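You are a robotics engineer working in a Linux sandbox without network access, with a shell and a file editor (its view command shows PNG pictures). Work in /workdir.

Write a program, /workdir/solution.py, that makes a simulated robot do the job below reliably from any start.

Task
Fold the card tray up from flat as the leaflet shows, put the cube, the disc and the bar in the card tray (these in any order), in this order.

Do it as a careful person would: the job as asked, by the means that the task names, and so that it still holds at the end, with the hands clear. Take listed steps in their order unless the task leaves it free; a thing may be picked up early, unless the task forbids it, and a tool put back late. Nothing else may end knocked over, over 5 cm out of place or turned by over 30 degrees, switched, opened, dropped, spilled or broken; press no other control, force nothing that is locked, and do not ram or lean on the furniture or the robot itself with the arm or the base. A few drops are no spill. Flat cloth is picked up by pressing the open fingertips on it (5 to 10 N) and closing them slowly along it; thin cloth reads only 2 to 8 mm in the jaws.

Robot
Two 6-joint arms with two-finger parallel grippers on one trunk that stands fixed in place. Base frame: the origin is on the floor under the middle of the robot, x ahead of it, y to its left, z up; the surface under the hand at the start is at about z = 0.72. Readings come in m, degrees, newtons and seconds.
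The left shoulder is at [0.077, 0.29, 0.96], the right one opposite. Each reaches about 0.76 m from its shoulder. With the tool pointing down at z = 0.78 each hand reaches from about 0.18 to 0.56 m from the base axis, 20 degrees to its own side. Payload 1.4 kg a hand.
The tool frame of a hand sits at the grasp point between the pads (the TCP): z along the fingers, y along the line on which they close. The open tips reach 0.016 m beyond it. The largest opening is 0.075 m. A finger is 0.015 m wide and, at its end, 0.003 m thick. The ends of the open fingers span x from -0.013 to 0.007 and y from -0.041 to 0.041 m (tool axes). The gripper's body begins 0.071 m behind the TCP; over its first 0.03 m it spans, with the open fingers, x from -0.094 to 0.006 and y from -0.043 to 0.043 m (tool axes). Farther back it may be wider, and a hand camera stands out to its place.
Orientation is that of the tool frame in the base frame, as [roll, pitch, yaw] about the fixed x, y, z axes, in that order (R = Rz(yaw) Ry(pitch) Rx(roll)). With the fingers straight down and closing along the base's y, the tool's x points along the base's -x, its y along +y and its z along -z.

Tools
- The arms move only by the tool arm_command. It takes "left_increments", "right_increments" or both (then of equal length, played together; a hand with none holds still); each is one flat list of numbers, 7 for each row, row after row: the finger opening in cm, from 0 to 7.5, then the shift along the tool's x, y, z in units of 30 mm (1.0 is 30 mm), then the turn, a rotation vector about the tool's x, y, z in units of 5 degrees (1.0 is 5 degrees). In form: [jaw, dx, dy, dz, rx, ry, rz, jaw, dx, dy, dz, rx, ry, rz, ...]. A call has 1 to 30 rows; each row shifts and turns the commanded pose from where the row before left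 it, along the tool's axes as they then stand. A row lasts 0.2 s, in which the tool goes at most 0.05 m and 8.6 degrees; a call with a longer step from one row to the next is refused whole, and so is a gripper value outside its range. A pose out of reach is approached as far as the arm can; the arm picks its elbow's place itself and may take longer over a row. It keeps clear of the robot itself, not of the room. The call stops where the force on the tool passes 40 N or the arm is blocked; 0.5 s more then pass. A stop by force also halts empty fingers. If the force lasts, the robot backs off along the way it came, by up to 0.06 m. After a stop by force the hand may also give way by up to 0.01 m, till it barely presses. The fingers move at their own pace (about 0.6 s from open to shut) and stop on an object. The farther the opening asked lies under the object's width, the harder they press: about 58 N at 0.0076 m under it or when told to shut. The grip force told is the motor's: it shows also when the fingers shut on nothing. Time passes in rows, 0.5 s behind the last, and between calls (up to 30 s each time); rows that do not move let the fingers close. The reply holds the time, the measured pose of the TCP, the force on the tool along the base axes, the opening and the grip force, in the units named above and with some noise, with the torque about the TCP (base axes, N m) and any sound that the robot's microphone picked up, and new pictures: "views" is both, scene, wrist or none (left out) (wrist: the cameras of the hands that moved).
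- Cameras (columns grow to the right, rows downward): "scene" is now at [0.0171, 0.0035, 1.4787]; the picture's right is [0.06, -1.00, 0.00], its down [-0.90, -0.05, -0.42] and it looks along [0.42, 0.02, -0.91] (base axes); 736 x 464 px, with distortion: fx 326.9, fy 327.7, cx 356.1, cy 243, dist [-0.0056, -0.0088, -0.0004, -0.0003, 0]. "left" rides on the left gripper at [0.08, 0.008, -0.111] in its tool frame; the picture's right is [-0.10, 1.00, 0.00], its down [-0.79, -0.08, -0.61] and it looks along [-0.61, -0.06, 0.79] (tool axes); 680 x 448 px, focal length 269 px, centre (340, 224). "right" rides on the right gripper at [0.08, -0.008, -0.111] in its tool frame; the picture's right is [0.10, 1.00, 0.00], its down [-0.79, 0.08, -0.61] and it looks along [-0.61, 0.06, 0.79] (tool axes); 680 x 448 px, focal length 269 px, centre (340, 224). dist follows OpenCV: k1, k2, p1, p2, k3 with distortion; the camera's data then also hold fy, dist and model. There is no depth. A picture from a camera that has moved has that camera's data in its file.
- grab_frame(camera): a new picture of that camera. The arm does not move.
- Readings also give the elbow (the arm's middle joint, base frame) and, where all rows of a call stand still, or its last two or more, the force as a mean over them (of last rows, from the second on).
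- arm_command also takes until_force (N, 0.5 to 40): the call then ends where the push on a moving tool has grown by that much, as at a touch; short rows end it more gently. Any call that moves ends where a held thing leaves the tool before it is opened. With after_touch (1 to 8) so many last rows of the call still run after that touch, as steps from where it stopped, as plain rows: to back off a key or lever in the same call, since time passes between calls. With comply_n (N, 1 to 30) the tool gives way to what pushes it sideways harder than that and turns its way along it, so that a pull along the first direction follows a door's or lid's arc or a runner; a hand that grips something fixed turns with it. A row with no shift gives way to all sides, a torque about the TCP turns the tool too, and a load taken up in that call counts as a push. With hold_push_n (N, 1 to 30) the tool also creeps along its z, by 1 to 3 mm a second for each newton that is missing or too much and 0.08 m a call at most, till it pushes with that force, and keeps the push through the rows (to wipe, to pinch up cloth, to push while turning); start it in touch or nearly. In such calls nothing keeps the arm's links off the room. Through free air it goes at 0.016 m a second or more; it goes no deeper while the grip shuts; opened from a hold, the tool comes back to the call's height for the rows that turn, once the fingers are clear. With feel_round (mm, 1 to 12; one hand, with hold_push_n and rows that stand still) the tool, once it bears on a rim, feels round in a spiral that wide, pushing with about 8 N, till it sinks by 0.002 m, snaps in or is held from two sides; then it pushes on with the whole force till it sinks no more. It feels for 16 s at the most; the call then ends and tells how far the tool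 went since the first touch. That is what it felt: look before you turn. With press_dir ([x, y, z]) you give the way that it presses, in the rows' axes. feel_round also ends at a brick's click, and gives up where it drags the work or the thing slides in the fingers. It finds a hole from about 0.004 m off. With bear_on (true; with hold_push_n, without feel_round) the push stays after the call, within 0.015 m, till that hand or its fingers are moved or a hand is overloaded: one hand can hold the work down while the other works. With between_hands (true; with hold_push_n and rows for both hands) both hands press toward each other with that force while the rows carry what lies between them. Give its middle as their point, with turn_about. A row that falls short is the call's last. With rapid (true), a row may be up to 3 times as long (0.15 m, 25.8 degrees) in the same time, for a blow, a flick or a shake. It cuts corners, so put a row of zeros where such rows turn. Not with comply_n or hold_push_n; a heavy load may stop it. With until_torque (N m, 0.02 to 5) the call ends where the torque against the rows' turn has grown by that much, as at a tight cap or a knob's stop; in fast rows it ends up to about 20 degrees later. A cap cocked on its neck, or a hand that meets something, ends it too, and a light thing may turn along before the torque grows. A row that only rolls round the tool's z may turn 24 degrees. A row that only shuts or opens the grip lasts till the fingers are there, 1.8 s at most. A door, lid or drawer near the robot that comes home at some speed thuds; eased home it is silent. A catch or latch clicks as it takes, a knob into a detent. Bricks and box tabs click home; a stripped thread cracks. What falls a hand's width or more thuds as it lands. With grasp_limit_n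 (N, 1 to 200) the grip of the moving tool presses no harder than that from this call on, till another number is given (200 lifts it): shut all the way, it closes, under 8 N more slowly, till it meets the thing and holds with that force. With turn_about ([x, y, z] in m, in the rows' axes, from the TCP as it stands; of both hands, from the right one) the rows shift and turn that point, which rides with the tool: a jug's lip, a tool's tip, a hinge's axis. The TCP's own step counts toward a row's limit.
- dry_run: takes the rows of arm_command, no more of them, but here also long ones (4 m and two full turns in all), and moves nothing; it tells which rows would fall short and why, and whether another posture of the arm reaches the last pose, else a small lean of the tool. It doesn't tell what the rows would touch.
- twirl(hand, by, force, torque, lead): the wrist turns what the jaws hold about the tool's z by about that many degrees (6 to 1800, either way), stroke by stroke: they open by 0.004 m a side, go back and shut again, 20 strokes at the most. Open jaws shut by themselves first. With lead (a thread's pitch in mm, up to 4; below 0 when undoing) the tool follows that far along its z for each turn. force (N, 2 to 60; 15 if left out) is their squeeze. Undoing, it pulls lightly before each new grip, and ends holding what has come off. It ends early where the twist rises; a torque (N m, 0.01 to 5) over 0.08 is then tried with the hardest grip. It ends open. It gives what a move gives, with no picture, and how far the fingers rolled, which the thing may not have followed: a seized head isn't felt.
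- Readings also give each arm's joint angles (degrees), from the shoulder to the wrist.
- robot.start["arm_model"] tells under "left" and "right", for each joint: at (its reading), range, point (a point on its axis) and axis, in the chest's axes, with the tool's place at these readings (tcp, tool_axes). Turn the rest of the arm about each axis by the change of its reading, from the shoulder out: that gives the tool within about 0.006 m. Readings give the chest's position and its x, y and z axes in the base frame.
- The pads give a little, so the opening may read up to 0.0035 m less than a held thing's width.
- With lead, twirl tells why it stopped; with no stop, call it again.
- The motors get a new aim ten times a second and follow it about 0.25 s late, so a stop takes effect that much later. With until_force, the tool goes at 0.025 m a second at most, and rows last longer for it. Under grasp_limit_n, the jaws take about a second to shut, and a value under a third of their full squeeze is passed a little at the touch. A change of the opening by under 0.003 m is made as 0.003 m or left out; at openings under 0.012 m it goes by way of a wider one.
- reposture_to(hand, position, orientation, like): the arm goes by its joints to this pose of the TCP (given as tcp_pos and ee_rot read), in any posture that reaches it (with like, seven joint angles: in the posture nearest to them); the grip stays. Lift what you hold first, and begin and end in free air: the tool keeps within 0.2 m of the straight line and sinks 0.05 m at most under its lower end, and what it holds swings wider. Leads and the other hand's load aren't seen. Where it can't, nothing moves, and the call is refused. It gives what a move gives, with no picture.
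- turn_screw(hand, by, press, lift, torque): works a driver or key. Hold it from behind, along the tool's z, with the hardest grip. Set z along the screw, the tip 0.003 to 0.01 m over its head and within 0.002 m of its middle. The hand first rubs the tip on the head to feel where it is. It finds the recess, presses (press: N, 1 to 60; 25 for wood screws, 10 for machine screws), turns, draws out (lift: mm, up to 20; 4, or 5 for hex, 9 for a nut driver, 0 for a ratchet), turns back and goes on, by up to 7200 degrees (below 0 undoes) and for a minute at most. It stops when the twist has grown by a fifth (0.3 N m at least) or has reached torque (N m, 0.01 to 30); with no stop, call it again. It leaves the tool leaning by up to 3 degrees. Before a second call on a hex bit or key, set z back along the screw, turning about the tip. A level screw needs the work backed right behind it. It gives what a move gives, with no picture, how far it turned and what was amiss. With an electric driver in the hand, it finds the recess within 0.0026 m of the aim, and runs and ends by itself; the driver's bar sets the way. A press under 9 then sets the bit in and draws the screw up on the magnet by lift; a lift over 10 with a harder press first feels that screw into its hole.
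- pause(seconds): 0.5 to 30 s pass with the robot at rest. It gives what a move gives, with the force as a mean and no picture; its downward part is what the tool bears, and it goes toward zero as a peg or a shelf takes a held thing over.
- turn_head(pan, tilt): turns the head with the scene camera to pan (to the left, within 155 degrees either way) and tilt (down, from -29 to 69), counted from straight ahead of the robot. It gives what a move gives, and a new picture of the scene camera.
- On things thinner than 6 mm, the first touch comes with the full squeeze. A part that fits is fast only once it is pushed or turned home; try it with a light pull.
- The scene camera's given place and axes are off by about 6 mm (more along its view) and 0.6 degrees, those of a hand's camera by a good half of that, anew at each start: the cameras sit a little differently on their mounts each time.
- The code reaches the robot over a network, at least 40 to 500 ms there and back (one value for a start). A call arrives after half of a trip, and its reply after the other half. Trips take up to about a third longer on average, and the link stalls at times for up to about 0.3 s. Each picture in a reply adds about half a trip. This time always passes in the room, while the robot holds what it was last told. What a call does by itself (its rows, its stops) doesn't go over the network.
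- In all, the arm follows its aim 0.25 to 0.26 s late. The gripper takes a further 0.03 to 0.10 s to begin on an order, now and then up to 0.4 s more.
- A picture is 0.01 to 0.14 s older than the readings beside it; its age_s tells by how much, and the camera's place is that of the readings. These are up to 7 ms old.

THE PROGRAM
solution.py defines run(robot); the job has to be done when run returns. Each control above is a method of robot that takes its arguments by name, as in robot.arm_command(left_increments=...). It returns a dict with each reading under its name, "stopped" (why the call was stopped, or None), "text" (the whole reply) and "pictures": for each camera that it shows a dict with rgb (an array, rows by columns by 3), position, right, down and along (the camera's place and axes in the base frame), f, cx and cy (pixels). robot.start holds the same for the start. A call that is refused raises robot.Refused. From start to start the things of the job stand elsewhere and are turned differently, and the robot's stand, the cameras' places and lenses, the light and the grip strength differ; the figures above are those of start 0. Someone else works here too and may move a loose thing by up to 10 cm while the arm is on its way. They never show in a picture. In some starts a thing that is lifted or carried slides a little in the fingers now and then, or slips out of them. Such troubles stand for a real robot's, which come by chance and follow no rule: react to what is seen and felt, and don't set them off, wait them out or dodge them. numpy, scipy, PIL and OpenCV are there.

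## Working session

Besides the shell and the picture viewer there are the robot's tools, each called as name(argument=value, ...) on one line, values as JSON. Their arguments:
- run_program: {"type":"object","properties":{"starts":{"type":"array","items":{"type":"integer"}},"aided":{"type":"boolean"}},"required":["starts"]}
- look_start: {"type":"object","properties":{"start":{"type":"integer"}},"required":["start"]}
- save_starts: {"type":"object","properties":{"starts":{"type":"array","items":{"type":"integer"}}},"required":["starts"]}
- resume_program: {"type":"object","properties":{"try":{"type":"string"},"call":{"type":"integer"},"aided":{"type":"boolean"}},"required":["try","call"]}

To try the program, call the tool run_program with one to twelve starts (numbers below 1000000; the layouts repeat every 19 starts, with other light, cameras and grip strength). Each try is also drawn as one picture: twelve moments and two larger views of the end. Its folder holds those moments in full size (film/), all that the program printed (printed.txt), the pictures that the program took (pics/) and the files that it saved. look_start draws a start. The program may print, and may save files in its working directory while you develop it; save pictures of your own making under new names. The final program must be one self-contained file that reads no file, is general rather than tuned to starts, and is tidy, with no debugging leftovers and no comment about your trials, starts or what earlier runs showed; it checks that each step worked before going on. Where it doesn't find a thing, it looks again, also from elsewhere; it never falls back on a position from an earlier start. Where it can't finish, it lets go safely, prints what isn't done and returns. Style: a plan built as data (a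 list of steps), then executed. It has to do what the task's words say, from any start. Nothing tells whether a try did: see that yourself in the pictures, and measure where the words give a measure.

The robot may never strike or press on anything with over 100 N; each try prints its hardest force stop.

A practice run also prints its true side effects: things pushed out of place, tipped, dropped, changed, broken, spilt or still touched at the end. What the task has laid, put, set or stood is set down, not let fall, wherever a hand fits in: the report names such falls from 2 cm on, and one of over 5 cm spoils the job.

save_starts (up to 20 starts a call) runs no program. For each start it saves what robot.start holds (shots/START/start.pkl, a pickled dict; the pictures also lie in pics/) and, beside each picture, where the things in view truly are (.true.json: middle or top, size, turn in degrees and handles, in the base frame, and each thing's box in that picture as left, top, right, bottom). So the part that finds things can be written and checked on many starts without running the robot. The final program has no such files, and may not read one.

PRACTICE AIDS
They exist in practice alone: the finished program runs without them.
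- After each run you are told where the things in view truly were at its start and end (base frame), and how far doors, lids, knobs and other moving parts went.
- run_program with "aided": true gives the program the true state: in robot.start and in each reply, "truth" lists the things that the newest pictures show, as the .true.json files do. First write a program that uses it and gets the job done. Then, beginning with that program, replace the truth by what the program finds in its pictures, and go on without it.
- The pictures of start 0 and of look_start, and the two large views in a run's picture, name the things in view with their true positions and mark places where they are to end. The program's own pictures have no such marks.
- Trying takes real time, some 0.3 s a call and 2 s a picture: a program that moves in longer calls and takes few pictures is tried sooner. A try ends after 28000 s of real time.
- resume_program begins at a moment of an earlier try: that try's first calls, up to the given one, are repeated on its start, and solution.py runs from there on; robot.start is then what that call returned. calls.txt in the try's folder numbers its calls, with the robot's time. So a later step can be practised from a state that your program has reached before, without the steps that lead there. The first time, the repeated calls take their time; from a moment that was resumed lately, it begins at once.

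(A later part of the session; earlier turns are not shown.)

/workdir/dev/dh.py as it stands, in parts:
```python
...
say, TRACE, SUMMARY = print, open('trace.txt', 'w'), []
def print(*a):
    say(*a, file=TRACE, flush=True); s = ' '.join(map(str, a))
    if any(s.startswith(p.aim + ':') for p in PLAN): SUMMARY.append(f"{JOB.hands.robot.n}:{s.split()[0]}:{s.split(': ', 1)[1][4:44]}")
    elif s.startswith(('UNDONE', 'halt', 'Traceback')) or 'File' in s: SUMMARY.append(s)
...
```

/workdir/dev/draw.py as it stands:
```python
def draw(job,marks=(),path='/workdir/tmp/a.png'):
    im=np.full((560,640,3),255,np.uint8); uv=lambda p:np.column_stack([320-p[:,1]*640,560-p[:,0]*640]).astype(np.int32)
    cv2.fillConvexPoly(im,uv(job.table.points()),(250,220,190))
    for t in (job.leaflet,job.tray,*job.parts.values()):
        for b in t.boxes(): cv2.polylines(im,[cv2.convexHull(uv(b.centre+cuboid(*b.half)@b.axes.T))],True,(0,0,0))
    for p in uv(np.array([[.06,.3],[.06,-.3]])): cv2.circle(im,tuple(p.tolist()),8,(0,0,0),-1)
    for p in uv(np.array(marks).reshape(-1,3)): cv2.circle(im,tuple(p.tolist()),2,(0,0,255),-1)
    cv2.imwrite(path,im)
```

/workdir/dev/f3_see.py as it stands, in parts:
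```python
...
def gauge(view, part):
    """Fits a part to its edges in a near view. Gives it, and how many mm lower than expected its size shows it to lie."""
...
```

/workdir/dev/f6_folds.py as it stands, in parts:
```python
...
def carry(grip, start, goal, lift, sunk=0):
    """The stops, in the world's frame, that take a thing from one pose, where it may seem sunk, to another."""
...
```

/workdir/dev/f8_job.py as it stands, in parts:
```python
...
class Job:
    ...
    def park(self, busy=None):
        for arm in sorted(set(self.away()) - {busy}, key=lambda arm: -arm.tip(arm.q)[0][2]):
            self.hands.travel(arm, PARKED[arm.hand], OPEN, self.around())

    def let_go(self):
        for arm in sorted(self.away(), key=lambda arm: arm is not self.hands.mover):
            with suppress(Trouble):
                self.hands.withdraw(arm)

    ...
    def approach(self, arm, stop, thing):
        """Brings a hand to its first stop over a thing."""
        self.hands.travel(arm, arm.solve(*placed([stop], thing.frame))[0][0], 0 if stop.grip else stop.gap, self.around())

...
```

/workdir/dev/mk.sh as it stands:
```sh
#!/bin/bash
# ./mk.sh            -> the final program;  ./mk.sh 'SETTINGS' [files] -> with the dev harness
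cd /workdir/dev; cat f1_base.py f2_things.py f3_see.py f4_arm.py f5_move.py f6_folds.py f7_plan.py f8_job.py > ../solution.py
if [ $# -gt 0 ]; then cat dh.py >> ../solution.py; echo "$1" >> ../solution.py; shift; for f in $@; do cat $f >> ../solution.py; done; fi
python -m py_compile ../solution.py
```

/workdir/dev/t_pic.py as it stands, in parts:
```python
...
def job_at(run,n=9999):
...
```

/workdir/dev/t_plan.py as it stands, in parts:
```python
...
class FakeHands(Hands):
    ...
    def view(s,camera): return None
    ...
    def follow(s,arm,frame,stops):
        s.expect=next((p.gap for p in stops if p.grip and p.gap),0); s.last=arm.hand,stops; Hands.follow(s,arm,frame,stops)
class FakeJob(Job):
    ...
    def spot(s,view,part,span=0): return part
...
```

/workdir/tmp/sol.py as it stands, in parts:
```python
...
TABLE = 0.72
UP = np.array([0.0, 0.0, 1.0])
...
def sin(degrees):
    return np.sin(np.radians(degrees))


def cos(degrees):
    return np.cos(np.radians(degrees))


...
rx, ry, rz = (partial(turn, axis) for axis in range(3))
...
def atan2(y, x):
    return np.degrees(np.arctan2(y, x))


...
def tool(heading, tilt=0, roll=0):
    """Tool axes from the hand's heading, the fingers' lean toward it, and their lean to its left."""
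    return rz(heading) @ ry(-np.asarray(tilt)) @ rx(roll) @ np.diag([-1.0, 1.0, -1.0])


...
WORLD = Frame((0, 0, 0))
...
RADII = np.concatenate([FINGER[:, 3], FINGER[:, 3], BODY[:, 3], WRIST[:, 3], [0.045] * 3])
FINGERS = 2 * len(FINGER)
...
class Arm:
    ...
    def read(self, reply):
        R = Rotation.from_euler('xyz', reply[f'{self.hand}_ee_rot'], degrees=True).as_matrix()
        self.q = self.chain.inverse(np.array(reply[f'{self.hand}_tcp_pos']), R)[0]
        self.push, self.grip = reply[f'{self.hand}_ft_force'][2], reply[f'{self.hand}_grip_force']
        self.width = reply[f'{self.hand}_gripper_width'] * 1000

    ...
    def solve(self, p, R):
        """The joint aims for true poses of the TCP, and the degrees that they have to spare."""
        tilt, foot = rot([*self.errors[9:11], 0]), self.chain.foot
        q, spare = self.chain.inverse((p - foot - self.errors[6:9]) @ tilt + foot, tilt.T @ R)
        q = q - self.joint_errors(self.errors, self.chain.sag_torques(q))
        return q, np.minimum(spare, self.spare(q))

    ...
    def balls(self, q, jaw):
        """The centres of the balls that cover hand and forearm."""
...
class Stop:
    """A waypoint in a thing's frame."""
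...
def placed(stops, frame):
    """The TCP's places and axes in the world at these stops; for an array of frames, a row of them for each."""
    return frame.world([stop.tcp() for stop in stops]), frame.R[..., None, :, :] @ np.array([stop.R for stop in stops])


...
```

```bash
cd /workdir/dev; cat > t_drag.py <<'E'
exec(open('t_pic.py').read())
job=job_at('090:105',580); arm=job.hands.cameras['left']; c=arm.chain
print(c.foot*1000,c.out,c.upper,c.fore,c.drop,c.hand*1000)
def reach(tilt,spin,h,gap,off=0):
    best=None
    for d in np.arange(0.6,0.8,0.002):
        R=tool(-20+off,tilt)@rz(spin); low=-int(np.sign(R[2,1])) if spin else 0
        s=Stop(np.r_[(np.array([.077,.29])+d*np.array([cos(-20),sin(-20)]))*1000,h],R,gap,low)
        q,sp=arm.solve(*placed([s],WORLD)); b=arm.balls(q,np.array([gap]))[0]
        if sp[0]>3: best=d,((b[FINGERS:,2]-RADII[FINGERS:]).min()-TABLE)*1000,(b[FINGERS:,2]-RADII[FINGERS:]).argmin(),q[0]
    return best
for h in (20,33):
  for gap in (10,40):
    for spin in (0,30,45,-30,-45):
        print(h,gap,spin,' | '.join(f'{t}: {r[0]*1000:.0f} z{r[1]:.0f}' if (r:=reach(t,spin,h,gap)) else f'{t}: -' for t in (55,60,64,68,72,76)))
print(reach(68,45,20,40))
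E
python t_drag.py
```

```text
[ 60. 300. 960.] 0.020017242045832186 0.26396062206321613 0.252235405920739 0.0740113905132616 [ 44.1  -0.1 166.2]
20 10 0 55: 696 z13 | 60: 710 z-1 | 64: 720 z-12 | 68: 728 z-24 | 72: 734 z-35 | 76: 738 z-45
20 10 30 55: 696 z28 | 60: 710 z14 | 64: 720 z4 | 68: 728 z-7 | 72: 734 z-17 | 76: 738 z-28
20 10 45 55: 700 z33 | 60: 712 z26 | 64: 722 z18 | 68: 728 z8 | 72: 734 z-2 | 76: 738 z-12
20 10 -30 55: 696 z21 | 60: 710 z7 | 64: 720 z-3 | 68: 728 z-14 | 72: 734 z-25 | 76: 738 z-36
20 10 -45 55: 700 z31 | 60: 712 z18 | 64: 722 z8 | 68: 728 z-3 | 72: 734 z-13 | 76: 738 z-23
20 40 0 55: 696 z13 | 60: 710 z-1 | 64: 720 z-12 | 68: 728 z-24 | 72: 734 z-35 | 76: 738 z-45
20 40 30 55: 694 z34 | 60: 708 z21 | 64: 718 z11 | 68: 726 z0 | 72: 734 z-10 | 76: 738 z-21
20 40 45 55: 694 z42 | 60: 708 z35 | 64: 718 z28 | 68: 728 z18 | 72: 734 z8 | 76: 738 z-2
20 40 -30 55: 694 z27 | 60: 708 z14 | 64: 718 z3 | 68: 726 z-7 | 72: 734 z-18 | 76: 738 z-28
20 40 -45 55: 694 z40 | 60: 708 z28 | 64: 718 z17 | 68: 726 z7 | 72: 734 z-3 | 76: 738 z-13
33 10 0 55: 696 z26 | 60: 710 z12 | 64: 720 z1 | 68: 730 z-10 | 72: 736 z-22 | 76: 742 z-32
33 10 30 55: 698 z41 | 60: 712 z27 | 64: 722 z17 | 68: 730 z6 | 72: 736 z-4 | 76: 742 z-15
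33 10 45 55: 700 z46 | 60: 714 z39 | 64: 724 z31 | 68: 732 z21 | 72: 738 z11 | 76: 742 z1
33 10 -30 55: 698 z34 | 60: 712 z20 | 64: 722 z10 | 68: 730 z-1 | 72: 736 z-12 | 76: 742 z-23
33 10 -45 55: 700 z44 | 60: 714 z31 | 64: 724 z21 | 68: 730 z10 | 72: 736 z-0 | 76: 740 z-10
33 40 0 55: 696 z26 | 60: 710 z12 | 64: 720 z1 | 68: 730 z-10 | 72: 736 z-22 | 76: 742 z-32
33 40 30 55: 694 z47 | 60: 708 z34 | 64: 720 z24 | 68: 728 z13 | 72: 736 z3 | 76: 742 z-8
33 40 45 55: 696 z55 | 60: 710 z48 | 64: 720 z41 | 68: 728 z31 | 72: 736 z21 | 76: 742 z11
33 40 -30 55: 694 z40 | 60: 708 z27 | 64: 720 z16 | 68: 728 z6 | 72: 736 z-5 | 76: 742 z-15
33 40 -45 55: 696 z53 | 60: 710 z41 | 64: 720 z30 | 68: 728 z20 | 72: 736 z10 | 76: 742 z-0
(np.float64(0.7280000000000001), np.float64(17.773207316528428), np.int64(0), array([-22.4,  92.2,  25.8,  -9.8,  90.4,  42.6]))
```

```bash
cd /workdir/dev; cat > x4.py <<'E'
def dragging(part, heading, tilt, spin, gap=10):
    """A hold by friction on a part's top, with the hand laid as flat as its camera allows."""
    top = rz(heading) @ (part.size[2] * 0.7 - 20, 0, 0) + UP * part.size[2]
    at = partial(Stop, R=tool(heading, tilt) @ rz(spin), gap=gap)
    return (Stop(top + rz(heading) @ (-55, 0, 45), tool(heading, 46), 50), at(top + 11 * UP, pace=12, rest=1, settle=True),
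            at(top - 2 * UP, pace=4, press=12))
def experiment(job):
    H = job.hands; K = H.robot.known
    for kind, hand, spin, pull in ((Disc, 'left', 45, 0.06), (Cube, 'right', -45, 0.06)):
        arm = H.cameras[hand]; job.park(arm); H.view('scene'); c = np.array(K[kind.name]['centre'])
        part = kind((c[0] - 0.012, c[1], K[kind.name]['yaw'])); heading = atan2(*(c - arm.chain.foot)[1::-1])
        grip = dragging(part, heading - part.frame.yaw, 64, spin)
        job.approach(arm, grip[0], part); view = H.view(hand); seen = job.spot(view, part); print(kind.name, c, 'spot', seen and seen.frame.pose * 1000)
        seen, sunk = gauge(view, seen or part); print('gauge', seen.frame.pose * 1000, sunk)
        goal = seen.frame.pose - pull * np.array([cos(heading), sin(heading), 0])
        stops = carry(grip, seen.frame.pose, goal, 0, sunk)
        H.follow(arm, WORLD, stops[:3]); H.view(hand); print('pressed', K[kind.name])
        try: H.follow(arm, WORLD, stops[2:])
        except Trouble as t: print('T', t); job.let_go()
        job.park(); H.view('scene'); print('after', K[kind.name], 'goal', goal * 1000); say(kind.name, c, K[kind.name]['centre'], K[kind.name]['tilt'])
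E
./mk.sh 'RESUME="090_start105/state_579.pkl"' x4.py
```

```text
(no output)
```

resume_program(try="090_start105", call=579, aided=true)

```text
start 105: the program ran to its end; ended at 1810 s after 3 calls; force stops 1, the hardest at 40 N; side effects: none; picture: runs/091_start105/film.png
truly, at the start (base frame, m): card tray middle [0.384, -0.102, 0.721], turned -132.0 degrees; cube middle [0.686, -0.085, 0.736], turned 31.0 degrees; card tray inside top [0.387, -0.105, 0.723], turned -132.0 degrees; disc middle [0.667, 0.176, 0.73], turned -100.0 degrees; bar middle [0.578, 0.118, 0.729], turned -167.0 degrees; card tray right outer wall middle [0.3, -0.195, 0.721], turned to 0.0 degrees (shut 90.0, open 0.0); card tray right front ear middle [0.238, -0.135, 0.721], turned to 0.0 degrees (shut 90.0, open 0.0); card tray front wall middle [0.319, -0.043, 0.721], turned to 0.0 degrees (shut 90.0, open 0.0); card tray right wall top middle [0.28, -0.217, 0.721], turned to 0.0 degrees (shut 90.0, open 0.0); card tray right inner wall middle [0.261, -0.239, 0.721], turned to 0.0 degrees (shut 90.0, open 0.0); card tray right back ear middle [0.367, -0.251, 0.721], turned to 0.0 degrees (shut 90.0, open 0.0); card tray back wall middle [0.45, -0.161, 0.721], turned to 0.0 degrees (shut 90.0, open 0.0); card tray left front ear middle [0.402, 0.047, 0.721], turned to 0.0 degrees (shut 90.0, open 0.0); card tray left outer wall middle [0.468, -0.009, 0.721], turned to 0.0 degrees (shut 90.0, open 0.0); card tray left wall top middle [0.488, 0.013, 0.721], turned to 0.0 degrees (shut 90.0, open 0.0); card tray left back ear middle [0.53, -0.07, 0.721], turned to 0.0 degrees (shut 90.0, open 0.0)
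truly, at the end (base frame, m): card tray middle [0.394, -0.143, 0.721], turned 78.0 degrees; cube middle [0.686, -0.085, 0.736], turned 31.0 degrees; card tray inside top [0.39, -0.142, 0.723], turned 78.0 degrees; disc middle [0.767, 0.176, 0.73], turned 3.0 degrees; bar middle [0.39, -0.143, 0.732], turned -117.0 degrees; black air hose middle [0.182, -0.456, 0.724]; red air hose middle [0.149, -0.489, 0.724]; card tray left wall top middle [0.373, -0.236, 0.774], turned to 92.6 degrees (shut 90.0, open 0.0); card tray left outer wall middle [0.373, -0.239, 0.748], turned to 89.5 degrees (shut 90.0, open 0.0); card tray left inner wall middle [0.374, -0.232, 0.748], turned to 86.7 degrees (shut 90.0, open 0.0); yellow air hose middle [0.116, -0.521, 0.724]; black hose plug middle [0.28, -0.553, 0.727], turned 45.0 degrees; red hose plug middle [0.254, -0.594, 0.727], turned 45.0 degrees; card tray back wall middle [0.334, -0.13, 0.748], turned to 90.6 degrees (shut 90.0, open 0.0); yellow hose plug middle [0.221, -0.627, 0.727], turned 45.0 degrees; card tray right wall top middle [0.414, -0.05, 0.774], turned to 92.1 degrees (shut 90.0, open 0.0)
truly, parts that move: card tray right outer wall turns from 90 (shut) to 0 (open) degrees: 0 at the start, -0.1 to 90.5 on the way, 89.5 at the end; card tray right front ear turns from 90 (shut) to 0 (open) degrees: 0 at the start, -20.1 to 153.6 on the way, 89.5 at the end; card tray front wall turns from 90 (shut) to 0 (open) degrees: 0 at the start, 0 to 145.2 on the way, 89.4 at the end; card tray right wall top turns from 90 (shut) to 0 (open) degrees: 0 at the start, -0.1 to 93.6 on the way, 92.1 at the end; card tray right inner wall turns from 90 (shut) to 0 (open) degrees: 0 at the start, -0.1 to 110.7 on the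 way, 87.1 at the end; card tray right back ear turns from 90 (shut) to 0 (open) degrees: 0 at the start, -20.5 to 150.9 on the way, 89.5 at the end; card tray back wall turns from 90 (shut) to 0 (open) degrees: 0 at the start, 0 to 145.4 on the way, 90.6 at the end; card tray left front ear turns from 90 (shut) to 0 (open) degrees: 0 at the start, -20.1 to 152.1 on the way, 89.5 at the end
olution.py", line 1893, in experiment
    H.follow(arm, WORLD, stops[:3]); H.view(hand); print('pressed', K[kind.name])
    ~~~~~~~~^^^^^^^^^^^^^^^^^^^^^^^
  File "solution.py", line 1850, in follow
    _follow(self, arm, frame, stops)
    ~~~~~~~^^^^^^^^^^^^^^^^^^^^^^^^^
  File "solution.py", line 943, in follow
    rows.append(self.line(arm, rows[-1][-1] if rows else [*arm.aim, arm.jaw], p - UP * sink * (stop.press > 0), R, stop))
                ~~~~~~~~~^^^^^^^^^^^^^^^^^^^^^^^^^^^^^^^^^^^^^^^^^^^^^^^^^^^^^^^^^^^^^^^^^^^^^^^^^^^^^^^^^^^^^^^^^^^^^^^
  File "solution.py", line 914, in line
    raise Trouble(f'the {arm.hand} hand cannot reach')
<run_path>.Trouble: the left hand cannot reach
 calls 582 t 1809
```

```bash
cd /workdir/dev; ls; wc -l f[1-8]_*.py; cat mk.sh
```

```text
arm0.py
bak
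base.py
cal.pkl
cal1.py
cal2.py
cal3.pkl
cal3.py
cal4.py
chain2.py
crops.py
dh.py
draw.py
dry.py
e1.py
e10.py
e11.py
e12.py
e13.py
e14.py
e15.py
e16.py
e17.py
e18.py
e19.py
e2.py
e20.py
e21.py
e22.py
e23.py
e24.py
e3.py
e4.py
e5.py
e6.py
e7.py
e8.py
e9.py
ed.py
f1_base.py
f2_things.py
f3_see.py
f4_arm.py
f5_move.py
f6_folds.py
f7_plan.py
f8_job.py
fake.py
fit2.py
geo1.py
kin.py
leaflets.pkl
lg.py
map1.py
mk.sh
mkworlds.py
mkworlds2.py
mont.py
o1.png
o2.png
o3.png
old_crease.py
plate1.py
r.py
rect.py
rect2.py
s_arm.py
s_base.py
s_view.py
t_106.py
t_106b.py
t_apex.py
t_check.py
t_col.py
t_cube.py
t_disc.py
t_drag.py
t_find.py
t_fit.py
t_fric.py
t_grip.py
t_hyst.py
t_inside.py
t_leaf.py
t_light.py
t_map.py
t_mc.py
t_mc2.py
t_moved.py
t_parts.py
t_parts2.py
t_pic.py
t_plan.py
t_put.py
t_range.py
t_range2.py
t_range3.py
t_range4.py
t_range5.py
t_range6.py
t_refit.py
t_robust.py
t_room.py
t_spot.py
t_stiff.py
t_tips.py
tab.py
vis0.py
worlds.pkl
x1.py
x2.py
x3.py
x4.py
xp.py
  131 f1_base.py
  171 f2_things.py
  280 f3_see.py
  221 f4_arm.py
  198 f5_move.py
  281 f6_folds.py
  109 f7_plan.py
  381 f8_job.py
 1772 total
#!/bin/bash
# ./mk.sh            -> the final program;  ./mk.sh 'SETTINGS' [files] -> with the dev harness
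cd /workdir/dev; cat f1_base.py f2_things.py f3_see.py f4_arm.py f5_move.py f6_folds.py f7_plan.py f8_job.py > ../solution.py
if [ $# -gt 0 ]; then cat dh.py >> ../solution.py; echo "$1" >> ../solution.py; shift; for f in $@; do cat $f >> ../solution.py; done; fi
python -m py_compile ../solution.py
```

```bash
cd /workdir/dev; cat f1_*.py f2_*.py
```

```text
"""Folds a card tray up from its flat blank and puts a cube, a disc and a bar in it.

World places are in metres in the robot's base frame. Places on the tray are in millimetres in the tray's frame:
x runs along the tray toward the end that is being closed, y across it, z up from the table. Angles are degrees.
"""
import re
from collections import Counter, defaultdict
from contextlib import contextmanager, suppress
from copy import copy
from dataclasses import dataclass, replace
from functools import partial
from itertools import accumulate, chain, cycle, product

import cv2
import numpy as np
from scipy.ndimage import map_coordinates
from scipy.optimize import least_squares
from scipy.spatial import ConvexHull
from scipy.spatial.transform import Rotation

HANDS = ('left', 'right')
TABLE = 0.72
UP = np.array([0.0, 0.0, 1.0])


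class Trouble(Exception):
    """An action did not go as planned."""


# ---------------------------------------------------------------------------------------------------- geometry

def sin(degrees):
    return np.sin(np.radians(degrees))


def cos(degrees):
    return np.cos(np.radians(degrees))


def turn(axis, degrees):
    """The turn about x, y or z (0, 1, 2), for one angle or an array of them."""
    c, s = cos(degrees), sin(degrees)
    R = np.zeros(np.shape(degrees) + (3, 3))
    i, j = (axis + 1) % 3, (axis + 2) % 3
    R[..., axis, axis], R[..., i, i], R[..., j, j], R[..., j, i], R[..., i, j] = 1, c, c, s, -s
    return R


rx, ry, rz = (partial(turn, axis) for axis in range(3))


def rot(vector):
    return cv2.Rodrigues(np.radians(vector))[0]


def rotvec(R):
    return Rotation.from_matrix(R).as_rotvec(degrees=True)


def apply(R, v):
    return (R @ np.asarray(v, float)[..., None])[..., 0]


def norm(v):
    return np.linalg.norm(v, axis=-1)


def unit(v):
    return v / (norm(v)[..., None] + 1e-12)


def atan2(y, x):
    return np.degrees(np.arctan2(y, x))


def wrap(degrees, period=360):
    return (degrees + period / 2) % period - period / 2


def tool(heading, tilt=0, roll=0):
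    """Tool axes from the hand's heading, the fingers' lean toward it, and their lean to its left."""
    return rz(heading) @ ry(-np.asarray(tilt)) @ rx(roll) @ np.diag([-1.0, 1.0, -1.0])


def grid(*axes):
    return np.stack(np.meshgrid(*axes, indexing='ij'), -1).reshape(-1, len(axes))


def cuboid(*half):
    return grid(*[(-h, h) for h in half])


class Frame:
    """A place (x, y) and a yaw on the table, or an array of them; its own coordinates are millimetres."""

    def __init__(self, pose):
        self.pose = np.array(pose, float)
        self.origin, self.yaw = self.pose * (1, 1, 0) + UP * TABLE, self.pose[..., 2]
        self.R = rz(self.yaw)

    def world(self, points):
        offsets = np.asarray(points) @ self.R.swapaxes(-1, -2) / 1000
        return offsets + (self.origin if self.pose.ndim == 1 else self.origin[:, None])

    def local(self, points):
        return (points - self.origin) @ self.R * 1000


WORLD = Frame((0, 0, 0))


@dataclass
class Box:
    centre: np.ndarray
    axes: np.ndarray
    half: np.ndarray

    def distance(self, points):
        beyond = np.abs((points - self.centre) @ self.axes) - self.half
        return norm(np.maximum(beyond, 0)) + np.minimum(beyond.max(-1), 0)

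    def divides(self, a, b):
        """Whether two points lie on different sides of this flat box."""
        return np.prod((np.array([a, b]) - self.centre) @ self.axes[:, 2]) < 0


TOP = Box(UP * (TABLE - 0.1), np.eye(3), np.array([1.5, 1.5, 0.1]))
SHELF = Box(np.array([0.0, 0.0, 0.825]), np.eye(3), np.array([0.158, 0.5, 0.033]))      # the robot's own
SHOULDERS = [Box(np.array([0.06, y, 0.94]), np.eye(3), np.array([0.095, 0.07, 0.09])) for y in (0.3, -0.3)]


# ---------------------------------------------------------------------------------------------------- the things

CARD = 3.0                                          # the card's thickness
SIDE, WALL = 61.5, 53.4                             # a long wall's crease and its width
EAR = 94.9                                          # an ear's crease
END_CREASES = {'outer': 98.3, 'top': 151.3, 'inner': 158.15}
SIGNS = (1, -1)


def blank_panels():
    """The blank's convex panels, each with its outline and the creases that carry it."""
    def strip(x0, y0, x1, y1):
        return [(x0, -y0), (x1, -y1), (x1, y1), (x0, y0)]

    panels = [(strip(-98.3, SIDE, 98.3, SIDE), [])]
    for side in SIGNS:
        panels.append((np.array([(-EAR, SIDE), (EAR, SIDE), (EAR, 114.9), (-EAR, 114.9)]) * (1, side), [('wall', side)]))
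    for end in SIGNS:
        creases = [(name, end) for name in END_CREASES]
        strips = strip(98.3, 63, 151.3, 63), strip(151.3, 59.5, 158.15, 59), strip(158.15, 59, 209.7, 56)
        panels += [(np.array(outline) * (end, 1), creases[:k + 1]) for k, outline in enumerate(strips)]
        for side in SIGNS:
            ear = np.array([(EAR, 65), (152.8, 66), (152.8, 96.9), (127.8, 110.7), (EAR, 112.9)])
            tab = np.array(strip(209.7, 11, 212.5, 11)) + (0, 32.5)
            panels += [(ear * (end, side), [('wall', side), ('ear', end, side)]), (tab * (end, side), creases)]
    return [(np.array([(x, y, z) for z in (0, CARD) for x, y in outline]), creases) for outline, creases in panels]


class Thing:
    """A thing on the table, as convex solids that its frame places."""
    size, droop = None, 0                           # droop: how many mm its far side hangs down when it is carried

    def __init__(self, pose, angles=None):
        self.frame, self.angles = Frame(pose), dict(angles or {})

    def changed(self, shift=0, angles=None):
        thing = copy(self)
        thing.frame, thing.angles = Frame(self.frame.pose + shift), {**self.angles, **(angles or {})}
        return thing

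    def corners(self):
        return cuboid(*self.size / 2) + UP * self.size[2] / 2

    def solids(self):
        return [np.arange(len(self.corners()))]

    def points(self):
        return self.frame.world(self.corners())

    def face(self):
        """The points of what shows the thing's own colour."""
        return self.points()

    def boxes(self):
        return [Box(self.frame.world(UP * self.size[2] / 2), self.frame.R, self.size / 2000)]

    def cloud(self):
        """Points spread over the thing, in its own frame."""
        return np.concatenate([self.corners() * (share, 1, 1) for share in (1, 0.35)])


class Part(Thing):
    """A metal part. Its sides mirror what lies around, so only its top, within the bevel, has a colour of its own."""

    def face(self):
        return self.frame.world(self.corners() * (1 - 2 * self.bevel / self.size) * (1, 1, 0) + UP * self.size[2])


class Cube(Part):
    name, size, bevel, period, black = 'cube', np.array([33.0, 33.0, 33.0]), 1.3, 90, True


class Bar(Part):
    name, size, bevel, period, black = 'bar', np.array([70.0, 18.0, 18.0]), 0.5, 180, False


class Disc(Part):
    name, size, bevel, period, black = 'disc', np.array([45.0, 45.0, 20.0]), 1.3, 15, False

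    def corners(self):
        around, z = grid(np.arange(0, 360, 15), (0, self.size[2])).T
        return np.stack([cos(around) * self.size[0] / 2, sin(around) * self.size[0] / 2, z], -1)


class Table(Thing):
    """The convex hull of places (x, y) on the table top."""

    def __init__(self, places):
        super().__init__((0, 0, 0))
        self.hull = ConvexHull(places)
        low, high = self.hull.min_bound, self.hull.max_bound
        self.middle, self.span = (low + high) / 2, (high - low).max() / 2

    def corners(self):
        return self.hull.points[self.hull.vertices] @ np.eye(2, 3) * 1000

    def inside(self, points):
        """How many mm from the edge the points lie."""
        return -1000 * (points[..., :2] @ self.hull.equations[:, :2].T + self.hull.equations[:, 2]).max(-1)


class Leaflet(Thing):
    """The sign with the instructions: a sheet that leans back, toward +y, on a strut."""

    def corners(self):
        return np.array([(-210, 0, 0), (210, 0, 0), (210, 0, 297), (-210, 0, 297)]) @ rx(-27).T

    def boxes(self):
        sheet = Box(self.frame.world(rx(-27) @ (0, 30, 148)), self.frame.R @ rx(-27), np.array([0.21, 0.03, 0.15]))
        return [sheet, Box(self.frame.world((0, 150, 120)), self.frame.R, np.array([0.21, 0.05, 0.12]))]


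class Tray(Thing):
    """The card, with an angle for each crease, and marks for walls seen square, ears swung in and ends locked."""
    droop, marks, PANELS = 25, frozenset(), blank_panels()
    FLAT = np.concatenate([corners for corners, _ in PANELS])
    SOLIDS = np.split(np.arange(len(FLAT)), np.cumsum([len(corners) for corners, _ in PANELS])[:-1])
    # Each crease with the coordinate that it crosses, that coordinate's sign and its place; outermost first.
    CREASES = {**{(name, end): (0, end, END_CREASES[name]) for name in ('inner', 'top', 'outer') for end in SIGNS},
               **{('ear', end, side): (0, end, EAR) for end in SIGNS for side in SIGNS},
               **{('wall', side): (1, side, SIDE) for side in SIGNS}}

    def __init__(self, pose, angles=None):
        super().__init__(pose, angles or dict.fromkeys(self.CREASES, 0.0))

    def marked(self, *marks):
        tray = self.changed()
        tray.marks = self.marks | set(marks)
        tray.angles.update(dict.fromkeys(tray.fixed(), 89.5))
        return tray

    def fixed(self):
        """The creases that are known to be square: ears that were swung in, and those that the locked ends hold."""
        ends = [end for end in SIGNS if ('locked', end) in self.marks]
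        return [c for c in self.CREASES if c in self.marks or ends and (c[0] == 'wall' or c[1] in ends)]

    def corners(self):
        corners = self.FLAT.copy()
        for crease, (i, sign, place) in self.CREASES.items():
            k = CARRIED[crease]
            bent = (sign * corners[k, i] - place + 1j * (corners[k, 2] - CARD / 2)) * np.exp(1j * np.radians(self.angles[crease]))
            corners[k, i], corners[k, 2] = sign * (bent.real + place), bent.imag + CARD / 2
        return corners

    def solids(self):
        return self.SOLIDS

    def boxes(self):
        points, boxes = self.points(), []
        for solid in self.SOLIDS:
            P = points[solid]
            up, along = unit(P[len(P) // 2] - P[0]), unit(P[-1] - P[len(P) // 2])
            axes = np.stack([along, np.cross(up, along), up], -1)
            low, high = (P @ axes).min(0), (P @ axes).max(0)
            boxes.append(Box(axes @ (low + high) / 2, axes, (high - low) / 2))
        return boxes

    def cloud(self):
        corners, points = self.corners(), []
        for solid in self.SOLIDS:
            a, b, *_, c, d = corners[solid[:len(solid) // 2]]
            u, v = grid(*[np.linspace(0, 1, 2 + int(norm(e - a) / 30)) for e in (b, d)]).T[..., None]
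            points.append((a + u * (b - a)) * (1 - v) + (d + u * (c - d)) * v)
        return np.concatenate(points)


CARRIED = {crease: np.concatenate([solid for solid, (_, creases) in zip(Tray.SOLIDS, Tray.PANELS) if crease in creases])
           for crease in Tray.CREASES}
PARTS = (Bar, Disc, Cube)
```

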